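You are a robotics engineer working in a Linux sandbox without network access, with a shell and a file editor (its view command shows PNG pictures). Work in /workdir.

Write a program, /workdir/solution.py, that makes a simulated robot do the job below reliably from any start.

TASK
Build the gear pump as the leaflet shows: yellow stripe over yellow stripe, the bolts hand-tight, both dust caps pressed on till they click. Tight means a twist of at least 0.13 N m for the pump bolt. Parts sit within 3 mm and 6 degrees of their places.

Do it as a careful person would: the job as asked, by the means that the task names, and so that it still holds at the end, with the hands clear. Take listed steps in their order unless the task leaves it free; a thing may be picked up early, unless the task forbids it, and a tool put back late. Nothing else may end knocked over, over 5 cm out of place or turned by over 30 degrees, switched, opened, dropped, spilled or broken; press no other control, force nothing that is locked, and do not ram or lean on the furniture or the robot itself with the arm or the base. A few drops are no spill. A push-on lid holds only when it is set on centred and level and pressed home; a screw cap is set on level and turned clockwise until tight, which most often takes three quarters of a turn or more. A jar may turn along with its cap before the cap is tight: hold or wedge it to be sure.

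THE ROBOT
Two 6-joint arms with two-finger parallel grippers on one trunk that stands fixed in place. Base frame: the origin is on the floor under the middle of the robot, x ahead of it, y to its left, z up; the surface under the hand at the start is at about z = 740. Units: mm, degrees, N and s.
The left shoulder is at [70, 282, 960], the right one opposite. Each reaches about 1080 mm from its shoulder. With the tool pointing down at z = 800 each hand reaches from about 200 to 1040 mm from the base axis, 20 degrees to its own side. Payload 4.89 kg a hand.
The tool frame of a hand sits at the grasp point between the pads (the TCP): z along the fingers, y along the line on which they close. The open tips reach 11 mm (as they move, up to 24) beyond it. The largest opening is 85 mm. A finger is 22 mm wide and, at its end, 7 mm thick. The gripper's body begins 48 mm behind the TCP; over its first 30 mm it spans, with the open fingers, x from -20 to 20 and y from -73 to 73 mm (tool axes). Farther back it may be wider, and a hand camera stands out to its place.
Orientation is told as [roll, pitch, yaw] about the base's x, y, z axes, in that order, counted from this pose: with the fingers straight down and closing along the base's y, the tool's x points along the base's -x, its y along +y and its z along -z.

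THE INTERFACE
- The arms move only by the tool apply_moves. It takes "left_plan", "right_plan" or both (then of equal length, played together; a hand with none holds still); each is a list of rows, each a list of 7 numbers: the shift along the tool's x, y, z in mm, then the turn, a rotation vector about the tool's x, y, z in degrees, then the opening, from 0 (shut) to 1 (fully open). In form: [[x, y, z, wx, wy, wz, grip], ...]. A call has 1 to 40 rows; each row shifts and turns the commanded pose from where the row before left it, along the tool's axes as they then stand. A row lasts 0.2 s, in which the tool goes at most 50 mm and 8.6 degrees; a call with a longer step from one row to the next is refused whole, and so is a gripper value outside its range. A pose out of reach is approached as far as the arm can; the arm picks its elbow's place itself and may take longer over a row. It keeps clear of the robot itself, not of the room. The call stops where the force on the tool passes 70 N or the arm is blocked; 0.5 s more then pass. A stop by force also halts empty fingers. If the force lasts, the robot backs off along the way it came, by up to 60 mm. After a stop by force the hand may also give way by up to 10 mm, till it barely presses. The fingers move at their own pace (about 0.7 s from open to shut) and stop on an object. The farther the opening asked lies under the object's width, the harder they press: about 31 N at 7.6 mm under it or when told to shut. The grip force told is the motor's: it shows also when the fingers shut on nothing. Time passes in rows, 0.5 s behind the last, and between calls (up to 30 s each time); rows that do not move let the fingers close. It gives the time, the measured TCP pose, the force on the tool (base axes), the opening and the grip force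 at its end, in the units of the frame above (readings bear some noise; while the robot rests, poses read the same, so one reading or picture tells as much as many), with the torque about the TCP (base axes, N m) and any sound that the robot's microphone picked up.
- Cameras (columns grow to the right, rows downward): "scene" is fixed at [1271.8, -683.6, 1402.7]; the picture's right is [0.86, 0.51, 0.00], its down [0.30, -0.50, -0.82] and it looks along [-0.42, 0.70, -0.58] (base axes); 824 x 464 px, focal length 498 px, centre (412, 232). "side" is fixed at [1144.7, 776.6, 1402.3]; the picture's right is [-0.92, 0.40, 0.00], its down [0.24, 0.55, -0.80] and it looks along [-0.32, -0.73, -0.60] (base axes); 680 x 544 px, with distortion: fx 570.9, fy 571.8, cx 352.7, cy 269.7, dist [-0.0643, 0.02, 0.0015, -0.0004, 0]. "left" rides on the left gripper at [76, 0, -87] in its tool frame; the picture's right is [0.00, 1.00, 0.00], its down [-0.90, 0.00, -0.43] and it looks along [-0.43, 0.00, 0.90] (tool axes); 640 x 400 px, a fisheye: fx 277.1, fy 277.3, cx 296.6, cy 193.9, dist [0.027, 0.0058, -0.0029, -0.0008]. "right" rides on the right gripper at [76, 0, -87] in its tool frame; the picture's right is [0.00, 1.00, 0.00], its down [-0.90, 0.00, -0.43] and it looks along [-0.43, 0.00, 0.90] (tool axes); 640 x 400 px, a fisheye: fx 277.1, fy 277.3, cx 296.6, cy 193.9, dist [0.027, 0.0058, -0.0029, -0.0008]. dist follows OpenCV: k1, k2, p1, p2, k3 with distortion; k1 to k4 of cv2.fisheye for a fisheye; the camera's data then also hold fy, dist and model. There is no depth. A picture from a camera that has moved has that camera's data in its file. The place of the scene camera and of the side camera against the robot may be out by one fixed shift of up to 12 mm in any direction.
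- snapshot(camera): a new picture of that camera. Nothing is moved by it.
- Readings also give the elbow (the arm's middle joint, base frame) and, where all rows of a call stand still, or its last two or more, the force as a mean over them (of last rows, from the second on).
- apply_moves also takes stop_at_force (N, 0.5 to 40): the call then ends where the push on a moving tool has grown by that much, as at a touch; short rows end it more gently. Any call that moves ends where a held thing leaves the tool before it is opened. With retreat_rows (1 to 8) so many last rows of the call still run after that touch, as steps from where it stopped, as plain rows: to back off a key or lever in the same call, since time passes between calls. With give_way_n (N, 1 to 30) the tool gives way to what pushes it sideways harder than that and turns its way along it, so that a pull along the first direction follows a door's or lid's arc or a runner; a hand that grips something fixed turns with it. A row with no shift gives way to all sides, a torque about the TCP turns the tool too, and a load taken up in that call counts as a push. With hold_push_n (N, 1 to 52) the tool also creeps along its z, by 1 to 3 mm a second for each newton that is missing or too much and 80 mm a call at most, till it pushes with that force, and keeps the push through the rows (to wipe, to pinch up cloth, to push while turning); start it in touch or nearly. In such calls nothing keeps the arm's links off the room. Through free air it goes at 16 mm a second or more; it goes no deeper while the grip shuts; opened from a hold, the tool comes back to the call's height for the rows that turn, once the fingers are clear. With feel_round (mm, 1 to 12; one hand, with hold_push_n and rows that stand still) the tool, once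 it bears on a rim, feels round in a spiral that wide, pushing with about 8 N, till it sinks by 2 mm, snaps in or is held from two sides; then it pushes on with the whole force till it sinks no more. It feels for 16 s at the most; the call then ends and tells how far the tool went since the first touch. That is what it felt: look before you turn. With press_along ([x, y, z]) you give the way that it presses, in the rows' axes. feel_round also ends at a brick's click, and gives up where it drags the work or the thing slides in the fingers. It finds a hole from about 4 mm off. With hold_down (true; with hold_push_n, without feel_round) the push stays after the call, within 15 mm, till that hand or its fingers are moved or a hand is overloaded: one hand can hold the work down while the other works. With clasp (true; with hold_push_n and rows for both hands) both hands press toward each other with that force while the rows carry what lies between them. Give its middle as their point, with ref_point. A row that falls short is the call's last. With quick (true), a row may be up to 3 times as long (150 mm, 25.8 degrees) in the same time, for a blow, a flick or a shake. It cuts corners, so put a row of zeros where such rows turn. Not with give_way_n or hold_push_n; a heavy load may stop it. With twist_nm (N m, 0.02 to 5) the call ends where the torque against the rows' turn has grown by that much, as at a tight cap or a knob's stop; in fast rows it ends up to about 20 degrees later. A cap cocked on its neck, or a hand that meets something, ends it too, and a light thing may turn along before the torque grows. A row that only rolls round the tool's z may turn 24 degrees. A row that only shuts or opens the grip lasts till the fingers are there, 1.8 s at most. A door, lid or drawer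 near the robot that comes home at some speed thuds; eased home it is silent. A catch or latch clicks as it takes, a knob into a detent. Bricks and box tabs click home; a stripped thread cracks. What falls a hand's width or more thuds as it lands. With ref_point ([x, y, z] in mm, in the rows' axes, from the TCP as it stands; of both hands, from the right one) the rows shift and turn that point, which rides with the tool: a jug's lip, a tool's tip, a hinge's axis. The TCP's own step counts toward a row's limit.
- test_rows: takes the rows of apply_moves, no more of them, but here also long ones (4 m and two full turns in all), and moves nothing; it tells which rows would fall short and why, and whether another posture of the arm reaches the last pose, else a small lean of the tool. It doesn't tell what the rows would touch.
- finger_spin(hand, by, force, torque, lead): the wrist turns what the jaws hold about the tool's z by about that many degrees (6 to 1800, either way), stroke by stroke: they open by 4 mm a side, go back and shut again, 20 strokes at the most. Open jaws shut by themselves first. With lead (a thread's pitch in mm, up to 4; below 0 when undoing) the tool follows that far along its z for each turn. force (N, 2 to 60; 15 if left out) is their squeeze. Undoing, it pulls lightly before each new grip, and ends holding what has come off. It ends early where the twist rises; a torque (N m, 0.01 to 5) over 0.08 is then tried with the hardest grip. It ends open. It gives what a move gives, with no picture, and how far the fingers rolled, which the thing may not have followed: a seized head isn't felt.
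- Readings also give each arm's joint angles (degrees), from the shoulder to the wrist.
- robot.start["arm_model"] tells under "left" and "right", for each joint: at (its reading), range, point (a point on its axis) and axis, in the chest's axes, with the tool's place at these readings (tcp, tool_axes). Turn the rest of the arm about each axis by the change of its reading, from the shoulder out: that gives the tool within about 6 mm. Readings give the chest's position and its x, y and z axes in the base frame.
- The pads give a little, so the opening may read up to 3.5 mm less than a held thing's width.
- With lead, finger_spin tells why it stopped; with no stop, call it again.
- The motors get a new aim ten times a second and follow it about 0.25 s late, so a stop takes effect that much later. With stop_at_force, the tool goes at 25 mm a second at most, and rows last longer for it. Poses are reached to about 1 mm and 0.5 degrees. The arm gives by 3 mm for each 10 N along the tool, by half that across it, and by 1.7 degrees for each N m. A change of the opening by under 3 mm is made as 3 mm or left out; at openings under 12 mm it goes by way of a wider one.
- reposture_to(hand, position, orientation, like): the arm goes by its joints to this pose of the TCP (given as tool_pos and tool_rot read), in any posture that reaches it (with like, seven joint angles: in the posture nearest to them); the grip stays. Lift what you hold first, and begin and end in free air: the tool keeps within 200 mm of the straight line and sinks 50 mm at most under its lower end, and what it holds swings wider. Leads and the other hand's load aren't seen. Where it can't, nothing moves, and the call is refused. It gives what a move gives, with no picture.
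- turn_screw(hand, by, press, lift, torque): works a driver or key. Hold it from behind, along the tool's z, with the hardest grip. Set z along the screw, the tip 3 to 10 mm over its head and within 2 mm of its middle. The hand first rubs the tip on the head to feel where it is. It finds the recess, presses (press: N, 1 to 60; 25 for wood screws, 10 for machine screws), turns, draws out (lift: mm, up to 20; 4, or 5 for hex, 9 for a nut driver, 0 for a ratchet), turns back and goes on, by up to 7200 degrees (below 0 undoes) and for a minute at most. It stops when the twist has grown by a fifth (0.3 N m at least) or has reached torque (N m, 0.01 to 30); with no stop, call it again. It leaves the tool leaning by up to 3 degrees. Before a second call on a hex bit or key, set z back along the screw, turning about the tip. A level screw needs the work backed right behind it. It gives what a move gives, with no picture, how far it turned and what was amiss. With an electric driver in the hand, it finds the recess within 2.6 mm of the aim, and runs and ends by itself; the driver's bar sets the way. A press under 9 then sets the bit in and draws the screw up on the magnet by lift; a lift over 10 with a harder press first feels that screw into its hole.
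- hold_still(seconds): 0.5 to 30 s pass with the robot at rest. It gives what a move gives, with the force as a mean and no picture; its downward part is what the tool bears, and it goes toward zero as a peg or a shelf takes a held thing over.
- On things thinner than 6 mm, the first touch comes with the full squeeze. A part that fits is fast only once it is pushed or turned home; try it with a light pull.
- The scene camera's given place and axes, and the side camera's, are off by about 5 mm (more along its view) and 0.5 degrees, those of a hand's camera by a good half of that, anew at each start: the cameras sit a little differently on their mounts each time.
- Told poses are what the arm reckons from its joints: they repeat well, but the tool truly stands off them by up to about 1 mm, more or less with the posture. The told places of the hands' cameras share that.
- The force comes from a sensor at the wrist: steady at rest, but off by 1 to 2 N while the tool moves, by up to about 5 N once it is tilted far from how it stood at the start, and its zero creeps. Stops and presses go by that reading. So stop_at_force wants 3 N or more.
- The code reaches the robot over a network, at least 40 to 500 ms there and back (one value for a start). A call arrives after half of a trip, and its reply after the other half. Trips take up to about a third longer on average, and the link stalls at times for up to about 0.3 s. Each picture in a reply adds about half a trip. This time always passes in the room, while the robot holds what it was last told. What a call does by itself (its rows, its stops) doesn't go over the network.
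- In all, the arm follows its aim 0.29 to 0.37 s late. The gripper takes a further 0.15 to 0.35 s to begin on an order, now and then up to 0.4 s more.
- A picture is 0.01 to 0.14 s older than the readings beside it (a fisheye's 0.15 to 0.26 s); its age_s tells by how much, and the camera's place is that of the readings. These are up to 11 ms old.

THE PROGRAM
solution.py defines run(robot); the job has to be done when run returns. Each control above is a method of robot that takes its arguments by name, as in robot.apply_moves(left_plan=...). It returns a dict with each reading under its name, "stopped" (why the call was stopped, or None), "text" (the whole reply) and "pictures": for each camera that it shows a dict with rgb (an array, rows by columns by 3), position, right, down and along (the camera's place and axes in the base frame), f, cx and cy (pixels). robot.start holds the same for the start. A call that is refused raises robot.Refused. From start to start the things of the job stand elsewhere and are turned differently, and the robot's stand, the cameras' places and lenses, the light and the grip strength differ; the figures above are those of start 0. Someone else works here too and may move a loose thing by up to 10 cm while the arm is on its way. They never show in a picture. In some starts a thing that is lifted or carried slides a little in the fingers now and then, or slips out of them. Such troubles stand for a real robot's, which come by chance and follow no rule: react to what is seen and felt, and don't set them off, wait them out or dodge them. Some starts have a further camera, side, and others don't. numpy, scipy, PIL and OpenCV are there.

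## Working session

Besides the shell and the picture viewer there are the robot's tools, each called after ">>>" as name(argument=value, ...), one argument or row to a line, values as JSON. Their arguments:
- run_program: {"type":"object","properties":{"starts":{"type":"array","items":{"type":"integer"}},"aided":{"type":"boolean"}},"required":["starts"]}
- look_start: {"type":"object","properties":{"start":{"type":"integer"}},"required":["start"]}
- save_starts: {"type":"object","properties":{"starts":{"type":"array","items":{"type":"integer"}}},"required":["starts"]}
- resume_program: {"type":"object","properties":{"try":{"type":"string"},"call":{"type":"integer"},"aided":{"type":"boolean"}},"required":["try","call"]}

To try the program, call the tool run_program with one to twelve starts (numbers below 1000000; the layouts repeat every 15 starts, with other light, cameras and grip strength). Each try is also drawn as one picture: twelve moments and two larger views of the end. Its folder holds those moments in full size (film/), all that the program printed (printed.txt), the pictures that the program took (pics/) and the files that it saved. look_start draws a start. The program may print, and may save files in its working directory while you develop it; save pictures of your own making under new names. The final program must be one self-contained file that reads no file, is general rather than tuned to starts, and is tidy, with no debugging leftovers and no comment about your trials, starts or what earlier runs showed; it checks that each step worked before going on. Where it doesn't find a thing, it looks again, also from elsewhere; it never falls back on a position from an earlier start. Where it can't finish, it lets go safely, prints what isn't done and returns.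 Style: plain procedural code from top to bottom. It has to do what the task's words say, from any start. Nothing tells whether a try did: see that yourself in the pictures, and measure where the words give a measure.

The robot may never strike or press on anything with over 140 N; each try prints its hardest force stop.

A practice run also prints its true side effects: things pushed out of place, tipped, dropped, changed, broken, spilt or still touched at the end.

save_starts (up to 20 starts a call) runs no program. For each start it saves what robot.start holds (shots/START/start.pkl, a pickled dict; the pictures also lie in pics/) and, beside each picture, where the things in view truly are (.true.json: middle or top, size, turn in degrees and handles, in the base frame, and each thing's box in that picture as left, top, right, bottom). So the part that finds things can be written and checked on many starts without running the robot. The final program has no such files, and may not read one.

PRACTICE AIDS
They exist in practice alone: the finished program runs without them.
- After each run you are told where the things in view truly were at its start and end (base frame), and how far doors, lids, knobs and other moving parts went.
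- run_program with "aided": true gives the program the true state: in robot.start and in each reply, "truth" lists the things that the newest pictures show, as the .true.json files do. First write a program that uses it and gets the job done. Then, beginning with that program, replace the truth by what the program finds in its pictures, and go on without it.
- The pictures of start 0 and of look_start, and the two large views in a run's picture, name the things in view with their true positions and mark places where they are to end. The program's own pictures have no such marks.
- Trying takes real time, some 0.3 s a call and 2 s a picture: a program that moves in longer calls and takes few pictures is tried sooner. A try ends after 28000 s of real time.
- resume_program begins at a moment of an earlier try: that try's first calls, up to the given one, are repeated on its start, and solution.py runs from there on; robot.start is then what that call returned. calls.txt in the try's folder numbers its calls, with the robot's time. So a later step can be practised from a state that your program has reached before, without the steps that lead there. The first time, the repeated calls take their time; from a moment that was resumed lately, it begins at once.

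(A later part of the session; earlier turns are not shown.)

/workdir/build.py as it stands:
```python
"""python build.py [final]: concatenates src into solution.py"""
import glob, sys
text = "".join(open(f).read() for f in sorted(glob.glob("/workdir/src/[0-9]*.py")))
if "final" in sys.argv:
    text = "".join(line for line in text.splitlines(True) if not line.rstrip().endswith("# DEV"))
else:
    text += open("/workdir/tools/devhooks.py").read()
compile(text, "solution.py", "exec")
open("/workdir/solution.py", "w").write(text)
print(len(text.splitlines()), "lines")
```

```bash
cd /workdir && cat src/40_survey.py
```

```text
# ---------------------------------------------------------------- mapping the bench

def named(*kinds):
    return [thing for thing in world["things"] if thing["kind"] in kinds]


def fitted_part(step):
    return next((thing for thing in world["things"] if thing["fitted"] == step), None)


def survey():
    """Views of the whole bench from high above it, from other places each time."""
    inward, world["surveys"] = 20 * (world["surveys"] % 3), world["surveys"] + 1
    tour = [(560, 500, 1060, 0, 0), (420, 435, 1060, 0, 0), (660, 140, 1060, 0, 0), (800, 140, 1040, 0, 0), (830, 420, 1040, 0, 0),
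            (850, 400, 1030, 12, 90), (900, 380, 1000, 25, 160), (870, 150, 1000, 25, 170)]
    views = []
    for (hand, side), (x, y, z, lean, yaw) in itertools.product(SIDE.items(), tour):
        travel(hand, frame((x - inward, side * (y - inward), z + inward / 2), (0, -lean, 0)) @ pointing(-side * yaw, 0))
        views.append(look(hand))
    return views


def stands_over(thing, point, piece=0, margin=0.0):
    """Whether a point lies over one of a level thing's pieces."""
    local, piece = carry(inverse(thing["pose"]), point), thing["pieces"][piece]
    return (abs(local - piece["middle"])[:2] < piece["half"][:2] + margin).all()


def make_rest(way="upright", floor=BENCH, on=None):
    """A way to rest at some height: on the bench, on another thing, or sunk into a hole of that."""
    return {"way": way, "floor": floor, "on": on, "sunk": top_of(on) - floor if on else 0.0}


def candidate(kind, rest, pose, score):
    """A thing as it was matched; what lies on the bench may rest on the base's foot plate."""
    if rest["floor"] == BENCH and kind in COUNTS:
        ends = carry(pose, [(0, 0, 3), (0, 0, 0.85 * height_of(kind))])
        low, high = (FOOT_PLATE * any(stands_over(base, end, 1) for base in named("base")) for end in ends)
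        pose = raised(turned(pose, np.degrees((high - low) / length(ends[1] - ends[0])) * np.cross(pose[:3, 2], UP), ends[0]), low)
    return dict(make_thing(kind, pose), score=score, **rest)


def ruled_out(thing):
    return any((other["kind"], other["way"]) == (thing["kind"], thing["way"]) and length(middle_of(other) - middle_of(thing)) < 6
               for other in world["ruled out"])


def can_be(thing, neighbours):
    """Whether a thing could rest so: well on its support, not inside another, and not where the fingers found nothing."""
    axis = carry(thing["pose"], thing["middle"] + np.linspace(0.1, 0.45, 5)[:, None] * height_of(thing["kind"]) * UP)
    low, high = world["bench"]
    return (((axis[:, :2] > low + 30) & (axis[:, :2] < high - 30)).all() and distance_to(neighbours, axis).min() > 0
            and (not thing["on"] or stands_over(thing["on"], middle_of(thing), 0, -16 if thing["sunk"] else 2))
            and not any(stands_over(other, axis[0], 0, 30) for other in named("clutter"))
            and not any(stands_over(other, axis[0]) for other in named("leaflet foot")) and not ruled_out(thing))


def add_found(chart, kind, rest):
    """Adds the best matches to the map, till the kit's count is reached, and takes them out of the chart."""
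    found = []
    for score, pose in matches(chart, kind, rest["way"], rest["floor"])[:60]:
        thing = candidate(kind, rest, pose, score)
        if len(named(kind)) < COUNTS.get(kind, 1) and can_be(thing, world["things"]):
            world["things"].append(thing)
            found.append(thing)
    blank_out(chart, found)
    return found


def carve(views, places):
    """Steps of boxes, the lowest first, that enclose what stands on these places: it ends where a view shows the mat behind."""
    chart, pieces = make_chart(views, places.min(0) - 10, places.max(0) + 10, 2), []
    layers = [ndimage.binary_opening(layer(chart, "no mat", BENCH + z) > 0.6, iterations=2) for z in range(6, 250, 6)]
    tops = 6 * np.cumprod(layers, 0).sum(0)
    low, high = np.full(2, np.inf), np.full(2, -np.inf)
    for z in range(tops.max(), 0, -6):
        solid = chart["places"][tops >= z]
        if ((solid < low) | (solid > high)).any():
            low, high = np.minimum(low, solid.min(0)), np.maximum(high, solid.max(0))
            pieces.insert(0, slab(None, *(high - low), 0, z + 3, 1, (low + high) / 2))
    return pieces


def add_clutter(chart, views):
    """Whatever else covers a good patch of the mat is an obstacle, unless it may be a plate that is still missing."""
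    seen = sum(weight for _, weight in laid_views(chart, BENCH + 2)) > 0.05
    places = np.dstack([chart["places"], np.full(seen.shape, BENCH + 2)])
    low, high = world["bench"]
    unknown = seen & (layer(chart, "mat", BENCH + 2) < 0.35) & (distance_to(world["things"], places) > 20)
    unknown &= ((chart["places"] > low + 10) & (chart["places"] < high - 10)).all(-1)
    patches, count = ndimage.label(ndimage.binary_opening(unknown, np.ones((7, 7))))
    for index in range(1, count + 1):
        pieces = carve(views, chart["places"][patches == index])
        if pieces and (2 * pieces[-1]["half"][2] > 70 or len(named(*PLATES)) == len(PLATES)):
            world["things"].append(make_thing("clutter", flat(0, 0, BENCH), pieces))


def add_leaflet(chart, views):
    """The leaflet's foot hides the mat all over its size, and the leaflet faces the bench's middle."""
    grid, feet = [(x, y, 0) for x in range(-190, 191, 20) for y in range(-80, 81, 20)], []
    for score, pose in matches(chart, "leaflet foot", "upright", BENCH):
        hidden = layer(dict(chart, places=carry(pose, grid)[None, :, :2], layers={}), "no mat", BENCH + 6).mean()
        pose = pose @ flat(0, 0, 0, 180 * ((world["bench"].mean(0) - pose[:2, 3]) @ pose[:2, 1] > 0))
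        feet.append(candidate("leaflet foot", make_rest(), pose, score * hidden ** 4))
    feet = sorted((foot for foot in feet if can_be(foot, [])), key=lambda foot: -foot["score"])[:4]
    fits = [fit_resting(make_thing("leaflet", foot["pose"] @ frame(*LEAFLET_ON_FOOT)), views, [], 4, spans=(6, 4, 3, 2)) for foot in feet]
    if not fits:
        raise Trouble("the leaflet is not to be seen")
    log("leaflet", [(pose[:2, 3].round(), round(foot["score"], 2), round(share, 2)) for foot, (pose, share) in zip(feet, fits)])  # DEV
    pose = fits[np.argmax([foot["score"] * share for foot, (_, share) in zip(feet, fits)])][0]
    world["things"] += [make_thing("leaflet foot", pose @ inverse(frame(*LEAFLET_ON_FOOT))), dict(make_thing("leaflet", pose), home=pose[:3, 3])]


def map_large_things(views):
    """Begins the map anew with the bench and room for a rail along its edges, the leaflet, the base, the racks, the plates and the clutter."""
    coarse = make_chart(views, (320, -820), (1380, 820), 6)
    patches = ndimage.label(ndimage.binary_opening(layer(coarse, "mat", BENCH + 2) > 0.4, iterations=2))[0]
    mat = coarse["places"][patches == 1 + np.argmax(np.bincount(patches.ravel(), minlength=2)[1:])]
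    if len(mat) < 1000:
        raise Trouble("the bench is not to be seen")
    world["bench"], world["things"] = np.percentile(mat, (0.5, 99.5), axis=0), []
    add_leaflet(coarse, views)
    chart = make_chart(views, *world["bench"], 2.5)
    blank_out(chart, world["things"])
    for kind in ("base", "low rack", "tall rack", *PLATES):
        for thing in add_found(chart, kind, make_rest(floor=BENCH + SHELVES.get(kind, 0))):
            thing["pose"] = fit_resting(thing, views, others(thing), 5)[0]
    for plate in named("wear plate"):
        world["things"].append(make_thing("plate stand", raised(plate["pose"], -SHELVES["wear plate"])))
    if not named("base"):
        raise Trouble("the pump's base is not to be seen")
    blank_out(coarse, world["things"])
    add_clutter(coarse, views)
    world["things"] += [make_thing("rail", flat(x, 0, BENCH), [slab(None, 70, 1800, 0, 88)]) for x in world["bench"][:, 0] + (-45, 45)]


def map_small_things(views):
    """Adds the small parts, as they stand in the rack or on the bench."""
    for rack in named("tall rack"):
        chart = make_chart(views, middle_of(rack)[:2] - 115, middle_of(rack)[:2] + 115, 1.5)
        for kind in ("idler gear", "dowel"):
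            add_found(chart, kind, make_rest("upright", BENCH + SHELVES[kind], rack))
    chart = make_chart(views, *world["bench"], 2.5)
    blank_out(chart, world["things"])
    for kind in ("red cap", "blue cap", "bushing", "bolt", "drive gear"):
        for thing in add_found(chart, kind, make_rest("lying" if kind == "bolt" else "upright")):
            thing["pose"] = fit_resting(thing, views, others(thing), 2, spans=(3, 2, 1.5))[0]


# ---------------------------------------------------------------- calibration

def varied_poses(hand, point, count):
    """Tool poses that show a point from sides, heights and parts of the picture as unlike as can be."""
    settings = np.array(list(itertools.product(range(0, 360, 30), (-30, -12, 0, 25), (-45, 0, 45), (62, 90, 135))), float)
    poses = np.array([shifted(pointing(yaw, tilt), point) @ frame((-10, aside, -far)) for yaw, tilt, aside, far in settings])
    able = strain(hand, poses, 85, obstacles(hand)) < 1.5
    if able.sum() < count:
        raise Trouble("the pump's base is out of reach")
    settings, poses = settings[able], poses[able]
    traits = np.c_[poses[:, :3, 0], 2 * poses[:, :2, 2], settings[:, 2] / 90, settings[:, 3] / 70]
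    chosen = [0]
    while len(chosen) < count:
        chosen.append(np.argmax(length(traits[:, None] - traits[chosen]).min(1)))
    return sorted(poses[chosen], key=lambda pose: joints_for(hand, pose)[5])


def fit_mount(base, views):
    """Fits the camera's seat on the hand and the base's pose together. Gives how well they suit, and both."""
    mount, pose = np.eye(4), base["pose"]

    def scene(numbers):
        seat = mount @ frame(numbers[:3], numbers[3:6])
        return [(dict(view, mount=seat), pose @ flat(*numbers[6:])) for view in views]

    for spread, spans in ((6, (14, 10, 7, 5)), (4, (5, 4, 3, 2, 1.5, 1.5))):
        numbers, share = fit_edges(base, scene, [spread] * 3 + [0.4] * 3 + [spread, spread, 1, 2], spans)
        view, pose = scene(numbers)[0]
        mount = view["mount"]
    return share, mount, pose


def stripe_evidence(pose, views):
    """Above 0 where the views show the yellow stripe on the front of a base with this pose."""
    points = carry(pose, [(STRIPE_X + x, -29, z) for x in (-2, 0, 2) for z in (48, 52, 56)])
    total = 0.0
    for view in views:
        pixels, facing = project(view, points), unit(eye_of(view) - points[4]) @ -pose[:3, 1]
        total += max(facing - 0.12, 0) * (sample(view["free"], pixels) * (likeness(sample(view["rgb"], pixels), "yellow") - 0.1)).mean()
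    return total


def calibrate():
    """Each hand looks at the base from many sides, to learn where its camera sits and where the pump stands."""
    base, views = named("base")[0], []
    for hand in ("right", "left"):
        own = []
        for pose in varied_poses(hand, carry(base["pose"], (0, 0, 62)), 8):
            travel(hand, pose)
            own.append(look(hand))
        fits = [fit_mount(dict(base, pose=shifted(base["pose"], shift)), own) for shift in [0 * UP, *ring(8, 5)]]
        share, world["mount"][hand], world["pump"][hand] = max(fits, key=lambda one: one[0])
        log("calibrated", hand, world["mount"][hand][:3, 3], turn_of(world["mount"][hand]), world["pump"][hand][:3, 3], yaw_of(world["pump"][hand]), share)  # DEV
        if share < 0.7:
            raise Trouble("the cameras could not be calibrated")
        base["pose"], views = world["pump"][hand], views + own
    half_turn = flat(0, 0, 0, 180)
    log("stripe", stripe_evidence(base["pose"], views), stripe_evidence(base["pose"] @ half_turn, views))  # DEV
    if stripe_evidence(base["pose"] @ half_turn, views) > stripe_evidence(base["pose"], views):
        world["pump"] = {hand: pose @ half_turn for hand, pose in world["pump"].items()}


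def learn_the_bench():
    """Maps the bench roughly, calibrates the cameras, and maps it again. Gives True when that has worked."""
    world["things"] = [make_thing("unknown", flat(850, 0, BENCH), [slab(None, 800, 1600, 0, 215)])]
    views = survey()
    map_large_things(views)
    world["things"].append(make_thing("unknown", flat(850, 0, BENCH), [slab(None, 800, 1600, 0, 100)]))
    calibrate()
    for rack in named("tall rack"):
        views += [view for x in (-45, 45) for view in looks_at(carry(rack["pose"], (x, 0, 70)), 110, 1)]
    map_large_things(views)
    named("base")[0]["pose"] = world["pump"]["left"]
    map_small_things(views)
    return True


# ---------------------------------------------------------------- looking closely

def stands_out(kind, on):
    colours = PIECES[kind][0]["colour"], on["pieces"][0]["colour"] or "wood"
    return length(np.subtract(*(COLOURS[colour] for colour in colours))) > 0.42


def rests_of(kind):
    """All the ways in which a loose part may rest."""
    ways = ["upright"] + ["lying"] * (kind not in PLATES) + ["upside down"] * (kind in CAPS)
    tops = named("base", "tall rack", "low rack", "plate stand", *PLATES)
    tops += [make_thing("foot plate", base["pose"], base["pieces"][1:2]) for base in named("base")]
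    rests = [make_rest(way) for way in ways]
    rests += [make_rest(way, top_of(on), on) for on in tops for way in ways if stands_out(kind, on)]
    return rests + [make_rest("upright", BENCH + SHELVES[kind], rack) for rack in named("tall rack") if kind in SHELVES and kind not in PLATES]


def judge(guess, views, neighbours, **freedom):
    """Fits a resting part to the views, and notes how well its colours and its outline then suit them."""
    pose, share = fit_resting(guess, views, neighbours, **freedom)
    colours = evidence(dict(guess, pose=pose), views, neighbours)
    if guess["sunk"] and PIECES[guess["kind"]][0]["colour"] == "grey":
        colours = max(colours, 0.25)
    if share * colours > 0.1: log("      guess", guess["kind"], guess["way"], guess["floor"], np.round(carry(pose, guess["middle"]), 1), "%.0f" % yaw_of(pose @ inverse(resting(guess["kind"], guess["way"]))), "ev %.2f share %.2f" % (colours, share))  # DEV
    return dict(guess, pose=pose, share=share, merit=share * colours)


def let_lean(guess, views, neighbours):
    """The guess itself or, where that suits the views clearly better, the same part leaning on something."""
    skin, best, fixed = skin_of(guess["kind"]), guess, [other for other in neighbours if other["kind"] not in COUNTS or other["fitted"]]
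    turns = np.outer((0, 11, -11), np.cross(UP, guess["pose"][:3, 2])) if guess["way"] == "lying" else [0 * UP, *ring(11, 4, yaw_of(guess["pose"]))]
    for turn in turns if guess["way"] == "lying" or guess["kind"] in PLATES and not guess["fitted"] else []:
        pose = turned(guess["pose"], turn, middle_of(guess))
        pose = raised(pose, guess["floor"] - carry(pose, skin)[:, 2].min())
        leaning = judge(dict(guess, pose=pose), views, neighbours, lift=3.0, spans=(8, 5, 3, 2, 1.5))
        points = carry(leaning["pose"], skin)
        depth = -min(points[:, 2].min() - BENCH, distance_to(fixed, points).min(), 0)
        differs = abs(points - carry(guess["pose"], skin))[:, 2].max() > 3
        if differs and depth < 2.5 and leaning["share"] > guess["share"] + 0.08 and leaning["merit"] > best["merit"]:
            best = dict(leaning, pose=raised(leaning["pose"], depth))
    return best


def seated_guesses(kind):
    """A part of this kind in each seat of the pump that is due for one and empty."""
    steps = itertools.takewhile(lambda step: step[0] == kind, world["steps"])
    return [dict(make_thing(kind, seat_pose(world["busy"], step)), way="upright", floor=BENCH + step[1][2], on=None,
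                 sunk=step[2] - step[1][2], score=0.0, fitted=step) for step in steps if not fitted_part(step)]


def guesses_for(kind, rests, views, middle, reach, neighbours):
    """Where within reach of a place the views may show a part of this kind, the likeliest first."""
    guesses = []
    for (floor, _), alike in itertools.groupby(rests, lambda rest: (rest["floor"], id(rest["on"]))):
        alike, low, high = list(alike), middle[:2] - reach, middle[:2] + reach
        if alike[0]["on"]:
            corners = carry(alike[0]["on"]["pose"], alike[0]["on"]["corners"])[:, :2]
            low, high = np.maximum(low, corners.min(0) - 40), np.minimum(high, corners.max(0) + 40)
        if (high - low).min() < 50:
            continue
        chart = make_chart(views, low, high, 1.5 if (high - low).max() < 300 else 2.5)
        blank_out(chart, [other for other in neighbours if top_of(other) > floor + alike[0]["sunk"] + 1])
        for rest in alike:
            found = [candidate(kind, rest, pose, score) for score, pose in matches(chart, kind, rest["way"], floor)[:60]]
            found = [guess for guess in found if can_be(guess, neighbours)][:2 if rest["on"] else 5]
            if rest["way"] == "lying" or kind == "cover":
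                found += [dict(guess, pose=end_for_end(guess)) for guess in found]
            guesses += [judge(guess, views, neighbours) for guess in found]
    return sorted(guesses, key=lambda guess: -guess["merit"])


def tumbled_guesses(kind, views, middle, reach, neighbours):
    """Where a plate may have come to rest any way up: on the bench, against something, or on top of the pump."""
    base, found, guesses = named("base")[0], [], []
    turns = [(0, 0, 0)] + [tuple(angle * axis) for angle in np.arange(22.5, 181 if kind == "cover" else 91, 22.5) for axis in np.eye(3)[:2]]
    for place, extent, floors, most in ((middle, reach, [0], 180), (middle_of(base), 130, (24, 48, 72, 96), 45)):
        chart = make_chart(views, place[:2] - extent, place[:2] + extent, 4.0)
        for floor, turn in itertools.product(floors, [turn for turn in turns if max(turn) <= most]):
            alike = [dict(make_thing(kind, pose), score=score, **make_rest(way_of(pose))) for score, pose in matches(chart, kind, turn, BENCH + floor)[:20]]
            found += [guess for guess in alike if can_be(guess, neighbours)][:2]
    for first in sorted(found, key=lambda guess: -guess["score"])[:24]:
        other = first["pose"] @ flat(0, 0, 0, 180) if first["way"] == "upright" else turned(first["pose"], 180 * UP, carry(first["pose"], 14 * UP))
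        for pose in (first["pose"], other)[:1 + (kind == "cover")]:
            guess = judge(dict(first, pose=pose), views, neighbours, spread=5, lift=5, spans=(10, 7, 5, 3, 2, 1.5))
            low = carry(guess["pose"], skin_of(kind))[:, 2].min()
            if low > BENCH - 3 and can_be(guess, neighbours):
                perch = {"on": base, "sunk": max(BENCH + 114 - low, 1)} if low > BENCH + FOOT_PLATE + 3 else {}
                guesses.append(dict(guess, pose=raised(guess["pose"], max(BENCH - low, 0)), floor=max(low, BENCH), **perch))
    return guesses


def all_guesses(kind, views, middle, reach):
    """The same for every way to rest, in the pump too."""
    seated = [judge(guess, views, world["things"], spread=0.7) for guess in seated_guesses(kind)
              if (abs(middle_of(guess)[:2] - middle[:2]) < reach).all() and not ruled_out(guess)]
    neighbours = [other for other in world["things"] if kind not in PLATES or other["fitted"] or other["kind"] not in SMALL]
    guesses = guesses_for(kind, rests_of(kind), views, middle, reach, neighbours)
    if kind in PLATES and not any(guess["merit"] > 0.3 and guess["share"] > 0.7 for guess in seated + guesses):
        guesses += tumbled_guesses(kind, views, middle, reach + 50, neighbours)
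    return seated + [guess for guess in guesses if all(length(middle_of(guess) - middle_of(other)) > 4 for other in seated)]


def spot(thing, view):
    """Follows a part in a close view, also where it has been pushed aside. Gives whether it shows."""
    neighbours, middle = others(thing), middle_of(thing)
    best = judge(thing, [view], neighbours)
    tumbled = thing["kind"] in PLATES and thing["way"] != "upright"
    if not thing["on"] and not (tumbled and best["merit"] > 0.17):
        for guess in guesses_for(thing["kind"], [make_rest(thing["way"], thing["floor"])], [view], middle, 130, neighbours)[:1]:
            rival = guess["share"] > best["share"] or length(middle_of(guess) - middle) > 25
            best = guess if rival and guess["merit"] > max(1.2 * best["merit"], 0.17) else best
    shows = best["merit"] > 0.12 or best["share"] > 0.8
    keep_view(view, best, best["pose"], "spot" if shows else "lost")  # DEV
    if shows:
        thing["pose"] = best["pose"]
    return shows


def likeliest(guesses):
    return sorted(guesses, key=lambda guess: -guess["merit"] - 0.3 * guess["score"] + 0.06 * bool(guess["on"]))


def best_guess(first, views):
    """What close views make of the place of a first guess."""
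    guesses = likeliest(all_guesses(first["kind"], views, middle_of(first), 70))[:4]
    guesses += [] if first["fitted"] else [judge(first, views, world["things"])]
    return max((let_lean(guess, views, world["things"]) for guess in guesses), key=lambda guess: guess["merit"], default=first)


def looks_round(guess, distance):
    """Views of a guessed part from three sides, with the arm kept clear of it."""
    world["things"].append(dict(guess, kind="unknown"))
    try:
        return looks_at(middle_of(guess), distance, 3)
    finally:
        world["things"] = others(*named("unknown"))


def confirm(guesses, count, least):
    """Looks at so many of the likeliest places from three sides each, and maps the part where it shows best. Gives it, or None."""
    places, finds = [], []
    for guess in likeliest(guesses):
        place = middle_of(guess)
        if len(places) < count and all(length(place - other) > 30 for other in places) and all(find["merit"] < 0.16 for find in finds):
            places.append(place)
            views = looks_round(guess, 90)
            best = best_guess(guess, views)
            for i, view in enumerate(views): keep_view(view, best, best["pose"], "found%d" % i)  # DEV
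            log("   found", best["kind"], best["way"], best["floor"], middle_of(best), "axis", best["pose"][:3, 2], "merit %.2f share %.2f" % (best["merit"], best["share"]), bool(best["fitted"]), true_near(best))  # DEV
            finds += [dict(best, confirmed=True)] if best["merit"] > least and best["share"] > 0.42 else []
    found = max(finds, key=lambda find: find["merit"], default=None)
    world["things"] += [found] if found else []
    return found


def search_everywhere(kind):
    """Looks for a part all over the bench, from other places each time. Gives it, or None."""
    places = [(x, y, BENCH) for y in (-300, 0, 300) for x in (720, 960)] + ring(60, 5)[world["surveys"] % 5]
    views = survey() + [view for place in places for view in looks_at(place, 200, 1)]
    middle = world["bench"].mean(0)
    found = confirm(all_guesses(kind, views, middle, world["bench"][1] - middle), 6, 0.08)
    if not found:
        world["ruled out"] = []
    return found


def search_near(thing):
    """Takes a part off the map, and looks for it round its last place, then farther off. Gives it, or None."""
    kind, middle = thing["kind"], middle_of(thing)
    world["things"] = others(thing)
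    return confirm(all_guesses(kind, looks_round(thing, 200), middle, 260), 3, 0.16) or search_everywhere(kind)
```

```bash
cd /workdir && python build.py && rm -rf src_052 && cp -r src src_052 && cat dev.json
```

```text
2521 lines
{}
```

>>> run_program(
  starts=[167,168,169,170,171,172,173,174,175,176,177,178],
  aided=true,
)

```text
start 167: the program ran to its end; ended at 1963 s after 649 calls; force stops 0; side effects: none; picture: runs/052_start167/film.png
truly, at the start (base frame, mm): bronze bushing middle [662.0, -75.0, 750.0], turned 160.0 degrees; bronze bushing middle [952.0, -58.0, 750.0], turned -50.0 degrees; bronze bushing middle [653.0, 231.0, 750.0], turned -148.0 degrees; bronze bushing middle [849.0, 49.0, 750.0], turned -133.0 degrees; dowel pin middle [950.0, 81.0, 799.0], turned -90.0 degrees; dowel pin middle [950.0, 41.0, 799.0], turned -90.0 degrees; drive gear middle [710.0, 338.0, 790.0], turned 172.0 degrees; idler gear middle [950.0, 131.0, 813.0], turned -90.0 degrees; wear plate middle [863.0, 196.0, 753.0], turned -89.0 degrees; gear housing middle [684.0, -245.0, 751.0], turned 122.0 degrees; pump cover middle [1009.0, -454.0, 761.0], turned 117.0 degrees; blue dust cap middle [859.0, -333.0, 749.0], turned -137.0 degrees; red dust cap middle [796.0, -326.0, 749.0], turned 92.0 degrees; pump bolt middle [871.0, -1.0, 747.0], turned 91.0 degrees; pump bolt middle [821.0, -260.0, 747.0], turned -94.0 degrees; pump bolt middle [791.0, -418.0, 747.0], turned 174.0 degrees
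truly, at the end (base frame, mm): bronze bushing middle [840.0, -116.0, 800.0], turned -77.0 degrees; bronze bushing middle [840.0, -116.0, 842.0], turned -13.0 degrees; bronze bushing middle [840.0, -85.0, 800.0], turned -67.0 degrees; bronze bushing middle [840.0, -85.0, 842.0], turned -75.0 degrees; dowel pin middle [840.0, -146.0, 815.0], turned -58.0 degrees; dowel pin middle [840.0, -54.0, 815.0], turned -57.0 degrees; drive gear middle [841.0, -85.0, 804.0], turned -148.0 degrees; idler gear middle [840.0, -116.0, 823.0], turned -121.0 degrees; wear plate middle [840.0, -100.0, 806.0], turned -90.0 degrees; gear housing middle [840.0, -101.0, 821.0], turned 90.0 degrees; pump cover middle [840.0, -101.0, 854.0], turned -91.0 degrees; blue dust cap middle [855.0, -101.0, 870.0], turned -145.0 degrees; red dust cap middle [825.0, -101.0, 870.0], turned 107.0 degrees; pump bolt middle [859.0, -142.0, 834.0], turned 41.0 degrees; pump bolt middle [821.0, -142.0, 834.0], turned -155.0 degrees; pump bolt middle [821.0, -58.0, 834.0], turned 115.0 degrees
The pump is built.

start 168: the program ran to its end; ended at 1877 s after 726 calls; force stops 0; side effects: none; picture: runs/052_start168/film.png
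truly, at the start (base frame, mm): bronze bushing middle [852.0, -271.0, 750.0], turned 69.0 degrees; bronze bushing middle [1103.0, -200.0, 750.0], turned 123.0 degrees; bronze bushing middle [804.0, -29.0, 750.0], turned -103.0 degrees; bronze bushing middle [676.0, -105.0, 750.0], turned 165.0 degrees; dowel pin middle [750.0, -81.0, 799.0], turned 90.0 degrees; dowel pin middle [750.0, -41.0, 799.0], turned 90.0 degrees; drive gear middle [896.0, -51.0, 790.0], turned 72.0 degrees; idler gear middle [750.0, -131.0, 813.0], turned 90.0 degrees; wear plate middle [838.0, -186.0, 753.0], turned 96.0 degrees; gear housing middle [1035.0, 166.0, 751.0], turned 63.0 degrees; pump cover middle [970.0, 506.0, 761.0], turned -46.0 degrees; blue dust cap middle [836.0, 273.0, 749.0], turned 51.0 degrees; red dust cap middle [720.0, 290.0, 749.0], turned 103.0 degrees; pump bolt middle [750.0, 123.0, 747.0], turned -165.0 degrees; pump bolt middle [769.0, 208.0, 747.0], turned 71.0 degrees; pump bolt middle [724.0, 30.0, 747.0], turned -93.0 degrees
truly, at the end (base frame, mm): bronze bushing middle [860.0, 116.0, 800.0], turned 53.0 degrees; bronze bushing middle [860.0, 116.0, 842.0], turned -138.0 degrees; bronze bushing middle [860.0, 85.0, 842.0], turned 162.0 degrees; bronze bushing middle [860.0, 85.0, 800.0], turned 136.0 degrees; dowel pin middle [860.0, 146.0, 815.0], turned 87.0 degrees; dowel pin middle [860.0, 54.0, 815.0], turned -99.0 degrees; drive gear middle [860.0, 85.0, 804.0], turned 59.0 degrees; idler gear middle [860.0, 116.0, 823.0], turned 99.0 degrees; wear plate middle [860.0, 100.0, 806.0], turned 90.0 degrees; gear housing middle [860.0, 100.0, 821.0], turned 90.0 degrees; pump cover middle [860.0, 100.0, 854.0], turned 90.0 degrees; blue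 dust cap middle [845.0, 100.0, 870.0], turned 51.0 degrees; red dust cap middle [875.0, 100.0, 870.0], turned 65.0 degrees; pump bolt middle [879.0, 142.0, 834.0], turned 87.0 degrees; pump bolt middle [841.0, 58.0, 834.0], turned -145.0 degrees; pump bolt middle [841.0, 142.0, 834.0], turned 66.0 degrees
Trouble: the bolt has left the fingers
Trouble: the hand is caught
The pump is built.

start 169: the program ran to its end; ended at 1655 s after 631 calls; force stops 0; side effects: none; picture: runs/052_start169/film.png
truly, at the start (base frame, mm): bronze bushing middle [907.0, 105.0, 750.0], turned -91.0 degrees; bronze bushing middle [1033.0, 229.0, 750.0], turned 85.0 degrees; bronze bushing middle [940.0, 360.0, 750.0], turned 32.0 degrees; bronze bushing middle [780.0, 269.0, 750.0], turned -116.0 degrees; dowel pin middle [950.0, 181.0, 799.0], turned -90.0 degrees; dowel pin middle [950.0, 141.0, 799.0], turned -90.0 degrees; drive gear middle [818.0, 156.0, 790.0], turned 70.0 degrees; idler gear middle [950.0, 231.0, 813.0], turned -90.0 degrees; wear plate middle [865.0, 295.0, 753.0], turned -85.0 degrees; gear housing middle [739.0, -197.0, 751.0], turned -31.0 degrees; pump cover middle [1062.0, -323.0, 761.0], turned -90.0 degrees; blue dust cap middle [775.0, -290.0, 749.0], turned -84.0 degrees; red dust cap middle [751.0, -46.0, 749.0], turned 179.0 degrees; pump bolt middle [838.0, -154.0, 747.0], turned 24.0 degrees; pump bolt middle [988.0, 32.0, 747.0], turned 12.0 degrees; pump bolt middle [792.0, -388.0, 747.0], turned -98.0 degrees
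truly, at the end (base frame, mm): bronze bushing middle [840.0, 15.0, 842.0], turned 152.0 degrees; bronze bushing middle [840.0, -15.0, 842.0], turned -13.0 degrees; bronze bushing middle [840.0, -15.0, 800.0], turned 19.0 degrees; bronze bushing middle [840.0, 16.0, 800.0], turned -79.0 degrees; dowel pin middle [840.0, -46.0, 815.0], turned -106.0 degrees; dowel pin middle [840.0, 46.0, 815.0], turned -120.0 degrees; drive gear middle [840.0, 16.0, 804.0], turned 86.0 degrees; idler gear middle [840.0, -15.0, 823.0], turned -106.0 degrees; wear plate middle [840.0, 0.0, 806.0], turned -90.0 degrees; gear housing middle [840.0, 1.0, 821.0], turned -90.0 degrees; pump cover middle [840.0, 0.0, 854.0], turned -90.0 degrees; blue dust cap middle [855.0, 0.0, 870.0], turned -92.0 degrees; red dust cap middle [825.0, 1.0, 870.0], turned -175.0 degrees; pump bolt middle [821.0, 42.0, 834.0], turned 117.0 degrees; pump bolt middle [859.0, 42.0, 834.0], turned 63.0 degrees; pump bolt middle [859.0, -42.0, 834.0], turned -122.0 degrees
The pump is built.

start 170: the program ran to its end; ended at 1747 s after 648 calls; force stops 0; side effects: none; picture: runs/052_start170/film.png
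truly, at the start (base frame, mm): bronze bushing middle [707.0, 182.0, 750.0], turned -150.0 degrees; bronze bushing middle [719.0, 229.0, 750.0], turned 76.0 degrees; bronze bushing middle [1045.0, 178.0, 750.0], turned 108.0 degrees; bronze bushing middle [888.0, 295.0, 750.0], turned 32.0 degrees; dowel pin middle [950.0, 281.0, 799.0], turned -90.0 degrees; dowel pin middle [950.0, 241.0, 799.0], turned -90.0 degrees; drive gear middle [762.0, 292.0, 790.0], turned -165.0 degrees; idler gear middle [950.0, 331.0, 813.0], turned -90.0 degrees; wear plate middle [862.0, 390.0, 753.0], turned -90.0 degrees; gear housing middle [827.0, -92.0, 751.0], turned 36.0 degrees; pump cover middle [1119.0, -302.0, 761.0], turned -157.0 degrees; blue dust cap middle [664.0, -93.0, 749.0], turned -21.0 degrees; red dust cap middle [848.0, -196.0, 749.0], turned -21.0 degrees; pump bolt middle [841.0, 196.0, 752.0], turned 142.0 degrees; pump bolt middle [924.0, 164.0, 747.0], turned 49.0 degrees; pump bolt middle [706.0, -5.0, 748.0], turned 59.0 degrees
truly, at the end (base frame, mm): bronze bushing middle [840.0, 116.0, 800.0], turned -127.0 degrees; bronze bushing middle [840.0, 84.0, 800.0], turned -106.0 degrees; bronze bushing middle [840.0, 84.0, 842.0], turned 12.0 degrees; bronze bushing middle [840.0, 115.0, 842.0], turned -59.0 degrees; dowel pin middle [840.0, 54.0, 815.0], turned -100.0 degrees; dowel pin middle [840.0, 146.0, 815.0], turned -113.0 degrees; drive gear middle [840.0, 116.0, 804.0], turned -143.0 degrees; idler gear middle [840.0, 85.0, 823.0], turned -125.0 degrees; wear plate middle [840.0, 100.0, 806.0], turned -90.0 degrees; gear housing middle [841.0, 100.0, 821.0], turned -90.0 degrees; pump cover middle [841.0, 100.0, 854.0], turned -90.0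 degrees; blue dust cap middle [856.0, 100.0, 870.0], turned 17.0 degrees; red dust cap middle [826.0, 100.0, 870.0], turned -141.0 degrees; pump bolt middle [821.0, 58.0, 834.0], turned -115.0 degrees; pump bolt middle [859.0, 142.0, 834.0], turned 27.0 degrees; pump bolt middle [859.0, 58.0, 834.0], turned -118.0 degrees
The pump is built.

start 171: the program ran to its end; ended at 1787 s after 676 calls; force stops 0; side effects: none; picture: runs/052_start171/film.png
truly, at the start (base frame, mm): bronze bushing middle [612.0, -270.0, 750.0], turned 121.0 degrees; bronze bushing middle [935.0, -238.0, 750.0], turned -169.0 degrees; bronze bushing middle [686.0, -256.0, 750.0], turned -173.0 degrees; bronze bushing middle [742.0, -68.0, 750.0], turned -171.0 degrees; dowel pin middle [750.0, -181.0, 799.0], turned 90.0 degrees; dowel pin middle [750.0, -141.0, 799.0], turned 90.0 degrees; drive gear middle [698.0, -149.0, 790.0], turned 71.0 degrees; idler gear middle [750.0, -231.0, 813.0], turned 90.0 degrees; wear plate middle [838.0, -290.0, 753.0], turned 90.0 degrees; gear housing middle [1053.0, -93.0, 751.0], turned -27.0 degrees; pump cover middle [865.0, 383.0, 761.0], turned 80.0 degrees; blue dust cap middle [732.0, -24.0, 749.0], turned 123.0 degrees; red dust cap middle [716.0, 240.0, 749.0], turned -109.0 degrees; pump bolt middle [940.0, 98.0, 747.0], turned -156.0 degrees; pump bolt middle [686.0, 50.0, 747.0], turned 169.0 degrees; pump bolt middle [1025.0, 253.0, 747.0], turned 53.0 degrees
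truly, at the end (base frame, mm): bronze bushing middle [860.0, -15.0, 800.0], turned 64.0 degrees; bronze bushing middle [860.0, 16.0, 842.0], turned -154.0 degrees; bronze bushing middle [860.0, -15.0, 842.0], turned -90.0 degrees; bronze bushing middle [860.0, 16.0, 800.0], turned -11.0 degrees; dowel pin middle [860.0, 46.0, 815.0], turned 82.0 degrees; dowel pin middle [860.0, -46.0, 815.0], turned -90.0 degrees; drive gear middle [860.0, -16.0, 804.0], turned 19.0 degrees; idler gear middle [860.0, 15.0, 823.0], turned 69.0 degrees; wear plate middle [860.0, 0.0, 806.0], turned 90.0 degrees; gear housing middle [860.0, 0.0, 821.0], turned 90.0 degrees; pump cover middle [860.0, 1.0, 854.0], turned 91.0 degrees; blue dust cap middle [845.0, 1.0, 870.0], turned -57.0 degrees; red dust cap middle [875.0, 1.0, 870.0], turned 26.0 degrees; pump bolt middle [841.0, -42.0, 834.0], turned -149.0 degrees; pump bolt middle [879.0, -42.0, 834.0], turned -84.0 degrees; pump bolt middle [841.0, 42.0, 834.0], turned -164.0 degrees
The pump is built.

start 172: the program ran to its end; ended at 1773 s after 662 calls; force stops 0; side effects: none; picture: runs/052_start172/film.png
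truly, at the start (base frame, mm): bronze bushing middle [658.0, -216.0, 750.0], turned -32.0 degrees; bronze bushing middle [752.0, -165.0, 750.0], turned -18.0 degrees; bronze bushing middle [691.0, -162.0, 750.0], turned 4.0 degrees; bronze bushing middle [863.0, -234.0, 750.0], turned 175.0 degrees; dowel pin middle [750.0, -281.0, 799.0], turned 90.0 degrees; dowel pin middle [750.0, -241.0, 799.0], turned 90.0 degrees; drive gear middle [917.0, -184.0, 790.0], turned 29.0 degrees; idler gear middle [750.0, -331.0, 813.0], turned 90.0 degrees; wear plate middle [838.0, -389.0, 753.0], turned 86.0 degrees; gear housing middle [981.0, 1.0, 751.0], turned 139.0 degrees; pump cover middle [903.0, 193.0, 761.0], turned -59.0 degrees; blue dust cap middle [925.0, 100.0, 749.0], turned -111.0 degrees; red dust cap middle [688.0, 150.0, 749.0], turned -18.0 degrees; pump bolt middle [938.0, -268.0, 747.0], turned -5.0 degrees; pump bolt middle [782.0, -60.0, 747.0], turned 124.0 degrees; pump bolt middle [689.0, -66.0, 747.0], turned 57.0 degrees
truly, at the end (base frame, mm): bronze bushing middle [860.0, -84.0, 842.0], turned -123.0 degrees; bronze bushing middle [860.0, -85.0, 800.0], turned -164.0 degrees; bronze bushing middle [860.0, -115.0, 800.0], turned -48.0 degrees; bronze bushing middle [859.0, -115.0, 842.0], turned 173.0 degrees; dowel pin middle [860.0, -54.0, 815.0], turned -90.0 degrees; dowel pin middle [860.0, -146.0, 815.0], turned -90.0 degrees; drive gear middle [859.0, -115.0, 804.0], turned 52.0 degrees; idler gear middle [860.0, -85.0, 823.0], turned 75.0 degrees; wear plate middle [859.0, -100.0, 806.0], turned 90.0 degrees; gear housing middle [860.0, -99.0, 821.0], turned 90.0 degrees; pump cover middle [860.0, -99.0, 854.0], turned 90.0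 degrees; blue dust cap middle [845.0, -99.0, 870.0], turned -6.0 degrees; red dust cap middle [875.0, -99.0, 870.0], turned -17.0 degrees; pump bolt middle [879.0, -58.0, 834.0], turned 90.0 degrees; pump bolt middle [841.0, -142.0, 834.0], turned -147.0 degrees; pump bolt middle [879.0, -142.0, 834.0], turned -89.0 degrees
The pump is built.

start 173: the program ran to its end; ended at 2093 s after 810 calls; force stops 0; side effects: none; picture: runs/052_start173/film.png
truly, at the start (base frame, mm): bronze bushing middle [791.0, -153.0, 750.0], turned 46.0 degrees; bronze bushing middle [689.0, -204.0, 750.0], turned -35.0 degrees; bronze bushing middle [1005.0, -158.0, 750.0], turned -70.0 degrees; bronze bushing middle [604.0, -339.0, 750.0], turned -23.0 degrees; dowel pin middle [750.0, -281.0, 799.0], turned 90.0 degrees; dowel pin middle [750.0, -241.0, 799.0], turned 90.0 degrees; drive gear middle [894.0, -250.0, 790.0], turned -96.0 degrees; idler gear middle [750.0, -331.0, 813.0], turned 90.0 degrees; wear plate middle [838.0, -390.0, 753.0], turned 90.0 degrees; gear housing middle [1008.0, -71.0, 751.0], turned 153.0 degrees; pump cover middle [806.0, 303.0, 761.0], turned 132.0 degrees; blue dust cap middle [879.0, 49.0, 749.0], turned 152.0 degrees; red dust cap middle [719.0, 215.0, 749.0], turned -154.0 degrees; pump bolt middle [768.0, -102.0, 747.0], turned -95.0 degrees; pump bolt middle [876.0, 104.0, 747.0], turned 60.0 degrees; pump bolt middle [705.0, 30.0, 747.0], turned 152.0 degrees
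truly, at the end (base frame, mm): bronze bushing middle [861.0, -84.0, 842.0], turned 136.0 degrees; bronze bushing middle [860.0, -84.0, 800.0], turned 107.0 degrees; bronze bushing middle [861.0, -114.0, 842.0], turned -140.0 degrees; bronze bushing middle [860.0, -115.0, 800.0], turned -25.0 degrees; dowel pin middle [860.0, -54.0, 815.0], turned -89.0 degrees; dowel pin middle [860.0, -146.0, 815.0], turned -88.0 degrees; drive gear middle [861.0, -115.0, 804.0], turned -101.0 degrees; idler gear middle [861.0, -84.0, 823.0], turned 87.0 degrees; wear plate middle [860.0, -100.0, 806.0], turned 90.0 degrees; gear housing middle [860.0, -99.0, 821.0], turned -90.0 degrees; pump cover middle [861.0, -99.0, 854.0], turned 90.0 degrees; blue dust cap middle [846.0, -99.0, 870.0], turned -88.0 degrees; red dust cap middle [876.0, -100.0, 870.0], turned -117.0 degrees; pump bolt middle [879.0, -58.0, 834.0], turned 89.0 degrees; pump bolt middle [841.0, -58.0, 834.0], turned 93.0 degrees; pump bolt middle [879.0, -142.0, 834.0], turned -91.0 degrees
Trouble: the housing has left the fingers
Trouble: the bushing has left the fingers
Trouble: the bolt has left the fingers
The pump is built.

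start 174: the program ran to its end; ended at 1842 s after 670 calls; force stops 0; side effects: none; picture: runs/052_start174/film.png
truly, at the start (base frame, mm): bronze bushing middle [844.0, -91.0, 750.0], turned -172.0 degrees; bronze bushing middle [983.0, -18.0, 750.0], turned 48.0 degrees; bronze bushing middle [599.0, -189.0, 750.0], turned -130.0 degrees; bronze bushing middle [908.0, -103.0, 750.0], turned 59.0 degrees; dowel pin middle [750.0, -131.0, 799.0], turned 90.0 degrees; dowel pin middle [750.0, -91.0, 799.0], turned 90.0 degrees; drive gear middle [851.0, -337.0, 790.0], turned 85.0 degrees; idler gear middle [750.0, -181.0, 813.0], turned 90.0 degrees; wear plate middle [836.0, -232.0, 753.0], turned 94.0 degrees; gear housing middle [986.0, 205.0, 751.0], turned 129.0 degrees; pump cover middle [868.0, 247.0, 761.0], turned -80.0 degrees; blue dust cap middle [699.0, 167.0, 749.0], turned 44.0 degrees; red dust cap middle [707.0, 255.0, 749.0], turned 23.0 degrees; pump bolt middle [878.0, 350.0, 747.0], turned 96.0 degrees; pump bolt middle [681.0, 354.0, 747.0], turned 122.0 degrees; pump bolt middle [994.0, 418.0, 747.0], turned 51.0 degrees
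truly, at the end (base frame, mm): bronze bushing middle [860.0, 65.0, 800.0], turned 155.0 degrees; bronze bushing middle [860.0, 65.0, 842.0], turned 77.0 degrees; bronze bushing middle [860.0, 34.0, 800.0], turned -164.0 degrees; bronze bushing middle [860.0, 35.0, 842.0], turned 68.0 degrees; dowel pin middle [860.0, 96.0, 815.0], turned 92.0 degrees; dowel pin middle [860.0, 4.0, 815.0], turned 98.0 degrees; drive gear middle [860.0, 34.0, 804.0], turned 94.0 degrees; idler gear middle [860.0, 65.0, 823.0], turned 100.0 degrees; wear plate middle [860.0, 50.0, 806.0], turned 90.0 degrees; gear housing middle [860.0, 50.0, 821.0], turned 90.0 degrees; pump cover middle [860.0, 50.0, 854.0], turned 90.0 degrees; blue dust cap middle [845.0, 50.0, 870.0], turned -122.0 degrees; red dust cap middle [875.0, 50.0, 870.0], turned -107.0 degrees; pump bolt middle [879.0, 92.0, 834.0], turned 64.0 degrees; pump bolt middle [841.0, 8.0, 834.0], turned -145.0 degrees; pump bolt middle [879.0, 8.0, 834.0], turned 119.0 degrees
Trouble: the wear plate has left the fingers
The pump is built.

start 175: the program ran to its end; ended at 2226 s after 760 calls; force stops 0; side effects: none; picture: runs/052_start175/film.png
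truly, at the start (base frame, mm): bronze bushing middle [587.0, 274.0, 750.0], turned -6.0 degrees; bronze bushing middle [964.0, 185.0, 750.0], turned 91.0 degrees; bronze bushing middle [844.0, 269.0, 750.0], turned 71.0 degrees; bronze bushing middle [646.0, 171.0, 750.0], turned 153.0 degrees; dowel pin middle [950.0, 281.0, 799.0], turned -90.0 degrees; dowel pin middle [950.0, 241.0, 799.0], turned -90.0 degrees; drive gear middle [744.0, 237.0, 790.0], turned -23.0 degrees; idler gear middle [950.0, 331.0, 813.0], turned -90.0 degrees; wear plate middle [862.0, 390.0, 753.0], turned -90.0 degrees; gear housing middle [651.0, -37.0, 751.0], turned 53.0 degrees; pump cover middle [775.0, -218.0, 761.0], turned -36.0 degrees; blue dust cap middle [982.0, 82.0, 749.0], turned -76.0 degrees; red dust cap middle [802.0, -108.0, 749.0], turned 0.0 degrees; pump bolt middle [1015.0, -122.0, 747.0], turned 96.0 degrees; pump bolt middle [1017.0, -361.0, 747.0], turned -73.0 degrees; pump bolt middle [894.0, -244.0, 747.0], turned 40.0 degrees
truly, at the end (base frame, mm): bronze bushing middle [840.0, 115.0, 800.0], turned 41.0 degrees; bronze bushing middle [840.0, 84.0, 842.0], turned -51.0 degrees; bronze bushing middle [840.0, 115.0, 842.0], turned 78.0 degrees; bronze bushing middle [840.0, 84.0, 800.0], turned -142.0 degrees; dowel pin middle [840.0, 54.0, 815.0], turned -119.0 degrees; dowel pin middle [840.0, 146.0, 815.0], turned -91.0 degrees; drive gear middle [840.0, 115.0, 804.0], turned 12.0 degrees; idler gear middle [840.0, 84.0, 823.0], turned -137.0 degrees; wear plate middle [840.0, 99.0, 806.0], turned -91.0 degrees; gear housing middle [840.0, 100.0, 821.0], turned 89.0 degrees; pump cover middle [840.0, 100.0, 854.0], turned -90.0 degrees; blue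 dust cap middle [855.0, 100.0, 870.0], turned 28.0 degrees; red dust cap middle [825.0, 100.0, 870.0], turned 112.0 degrees; pump bolt middle [859.0, 142.0, 834.0], turned 31.0 degrees; pump bolt middle [859.0, 58.0, 834.0], turned -144.0 degrees; pump bolt middle [821.0, 142.0, 834.0], turned 122.0 degrees
Trouble: the hand is caught
Trouble: the blue cap has left the fingers
The pump is built.

start 176: the program ran to its end; ended at 1814 s after 690 calls; force stops 0; side effects: none; picture: runs/052_start176/film.png
truly, at the start (base frame, mm): bronze bushing middle [905.0, -125.0, 750.0], turned 75.0 degrees; bronze bushing middle [770.0, -17.0, 750.0], turned -22.0 degrees; bronze bushing middle [1035.0, -103.0, 750.0], turned 11.0 degrees; bronze bushing middle [665.0, -67.0, 750.0], turned 13.0 degrees; dowel pin middle [750.0, -181.0, 799.0], turned 90.0 degrees; dowel pin middle [750.0, -141.0, 799.0], turned 90.0 degrees; drive gear middle [845.0, -155.0, 790.0], turned 92.0 degrees; idler gear middle [750.0, -231.0, 813.0], turned 90.0 degrees; wear plate middle [835.0, -294.0, 753.0], turned 90.0 degrees; gear housing middle [969.0, 223.0, 751.0], turned 80.0 degrees; pump cover middle [1032.0, 42.0, 761.0], turned 93.0 degrees; blue dust cap middle [833.0, 158.0, 749.0], turned -52.0 degrees; red dust cap middle [896.0, 271.0, 749.0], turned -100.0 degrees; pump bolt middle [996.0, 442.0, 747.0], turned 115.0 degrees; pump bolt middle [727.0, 190.0, 747.0], turned 136.0 degrees; pump bolt middle [686.0, 219.0, 747.0], turned 175.0 degrees
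truly, at the end (base frame, mm): bronze bushing middle [860.0, -16.0, 842.0], turned 82.0 degrees; bronze bushing middle [860.0, -15.0, 800.0], turned 10.0 degrees; bronze bushing middle [860.0, 15.0, 842.0], turned 41.0 degrees; bronze bushing middle [860.0, 15.0, 800.0], turned -76.0 degrees; dowel pin middle [860.0, 46.0, 815.0], turned -96.0 degrees; dowel pin middle [860.0, -46.0, 815.0], turned -90.0 degrees; drive gear middle [860.0, -16.0, 804.0], turned 92.0 degrees; idler gear middle [860.0, 15.0, 823.0], turned 68.0 degrees; wear plate middle [860.0, -1.0, 806.0], turned 90.0 degrees; gear housing middle [860.0, -1.0, 821.0], turned 90.0 degrees; pump cover middle [861.0, -1.0, 854.0], turned 90.0 degrees; blue dust cap middle [846.0, -1.0, 870.0], turned -52.0 degrees; red dust cap middle [876.0, -1.0, 870.0], turned -62.0 degrees; pump bolt middle [879.0, -42.0, 834.0], turned 116.0 degrees; pump bolt middle [841.0, -42.0, 834.0], turned -150.0 degrees; pump bolt middle [841.0, 42.0, 834.0], turned 124.0 degrees
The pump is built.

start 177: the program ran to its end; ended at 1723 s after 642 calls; force stops 0; side effects: none; picture: runs/052_start177/film.png
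truly, at the start (base frame, mm): bronze bushing middle [728.0, -366.0, 750.0], turned -90.0 degrees; bronze bushing middle [983.0, -103.0, 750.0], turned -145.0 degrees; bronze bushing middle [991.0, 40.0, 750.0], turned -176.0 degrees; bronze bushing middle [857.0, -157.0, 750.0], turned 113.0 degrees; dowel pin middle [750.0, -181.0, 799.0], turned 90.0 degrees; dowel pin middle [750.0, -141.0, 799.0], turned 90.0 degrees; drive gear middle [748.0, -65.0, 790.0], turned 69.0 degrees; idler gear middle [750.0, -231.0, 813.0], turned 90.0 degrees; wear plate middle [839.0, -285.0, 753.0], turned 84.0 degrees; gear housing middle [908.0, 124.0, 751.0], turned -179.0 degrees; pump cover middle [1002.0, 324.0, 761.0], turned 88.0 degrees; blue dust cap middle [769.0, 48.0, 749.0], turned -141.0 degrees; red dust cap middle [886.0, 198.0, 749.0], turned 91.0 degrees; pump bolt middle [737.0, 317.0, 747.0], turned -147.0 degrees; pump bolt middle [721.0, 19.0, 747.0], turned 156.0 degrees; pump bolt middle [701.0, 182.0, 747.0], turned 154.0 degrees
truly, at the end (base frame, mm): bronze bushing middle [860.0, -16.0, 800.0], turned -112.0 degrees; bronze bushing middle [861.0, -16.0, 842.0], turned -95.0 degrees; bronze bushing middle [860.0, 15.0, 842.0], turned 124.0 degrees; bronze bushing middle [860.0, 15.0, 800.0], turned 105.0 degrees; dowel pin middle [860.0, 46.0, 815.0], turned -90.0 degrees; dowel pin middle [860.0, -46.0, 815.0], turned -64.0 degrees; drive gear middle [860.0, -16.0, 804.0], turned 56.0 degrees; idler gear middle [860.0, 15.0, 823.0], turned 68.0 degrees; wear plate middle [860.0, 0.0, 806.0], turned 89.0 degrees; gear housing middle [860.0, 0.0, 821.0], turned 90.0 degrees; pump cover middle [860.0, 0.0, 854.0], turned 91.0 degrees; blue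 dust cap middle [845.0, 0.0, 870.0], turned -162.0 degrees; red dust cap middle [875.0, 0.0, 870.0], turned 130.0 degrees; pump bolt middle [841.0, 42.0, 834.0], turned 94.0 degrees; pump bolt middle [879.0, -42.0, 834.0], turned -83.0 degrees; pump bolt middle [841.0, -42.0, 834.0], turned -149.0 degrees
The pump is built.

start 178: the program ran to its end; ended at 1997 s after 666 calls; force stops 0; side effects: none; picture: runs/052_start178/film.png
truly, at the start (base frame, mm): bronze bushing middle [774.0, 321.0, 750.0], turned -161.0 degrees; bronze bushing middle [810.0, 244.0, 750.0], turned -59.0 degrees; bronze bushing middle [753.0, 212.0, 750.0], turned 160.0 degrees; bronze bushing middle [706.0, 128.0, 750.0], turned -166.0 degrees; dowel pin middle [950.0, 281.0, 799.0], turned -90.0 degrees; dowel pin middle [950.0, 241.0, 799.0], turned -90.0 degrees; drive gear middle [626.0, 166.0, 790.0], turned 102.0 degrees; idler gear middle [950.0, 331.0, 813.0], turned -90.0 degrees; wear plate middle [864.0, 398.0, 753.0], turned -93.0 degrees; gear housing middle [663.0, 5.0, 751.0], turned 95.0 degrees; pump cover middle [1025.0, -333.0, 761.0], turned -94.0 degrees; blue dust cap middle [735.0, 1.0, 749.0], turned 97.0 degrees; red dust cap middle [759.0, -364.0, 749.0], turned -133.0 degrees; pump bolt middle [822.0, -127.0, 747.0], turned -55.0 degrees; pump bolt middle [829.0, -50.0, 747.0], turned -97.0 degrees; pump bolt middle [864.0, -381.0, 747.0], turned -77.0 degrees
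truly, at the end (base frame, mm): bronze bushing middle [840.0, 84.0, 800.0], turned -125.0 degrees; bronze bushing middle [840.0, 85.0, 842.0], turned -29.0 degrees; bronze bushing middle [841.0, 115.0, 842.0], turned -110.0 degrees; bronze bushing middle [840.0, 115.0, 800.0], turned 174.0 degrees; dowel pin middle [840.0, 54.0, 815.0], turned -101.0 degrees; dowel pin middle [840.0, 146.0, 815.0], turned -119.0 degrees; drive gear middle [840.0, 115.0, 804.0], turned 146.0 degrees; idler gear middle [840.0, 85.0, 823.0], turned -124.0 degrees; wear plate middle [840.0, 100.0, 806.0], turned -90.0 degrees; gear housing middle [840.0, 100.0, 821.0], turned -90.0 degrees; pump cover middle [840.0, 100.0, 854.0], turned -90.0 degrees; blue dust cap middle [855.0, 99.0, 870.0], turned 126.0 degrees; red dust cap middle [825.0, 100.0, 870.0], turned 107.0 degrees; pump bolt middle [859.0, 58.0, 834.0], turned -88.0 degrees; pump bolt middle [859.0, 142.0, 834.0], turned 56.0 degrees; pump bolt middle [821.0, 58.0, 834.0], turned 178.0 degrees
Trouble: the bolt has left the fingers
The pump is built.
```

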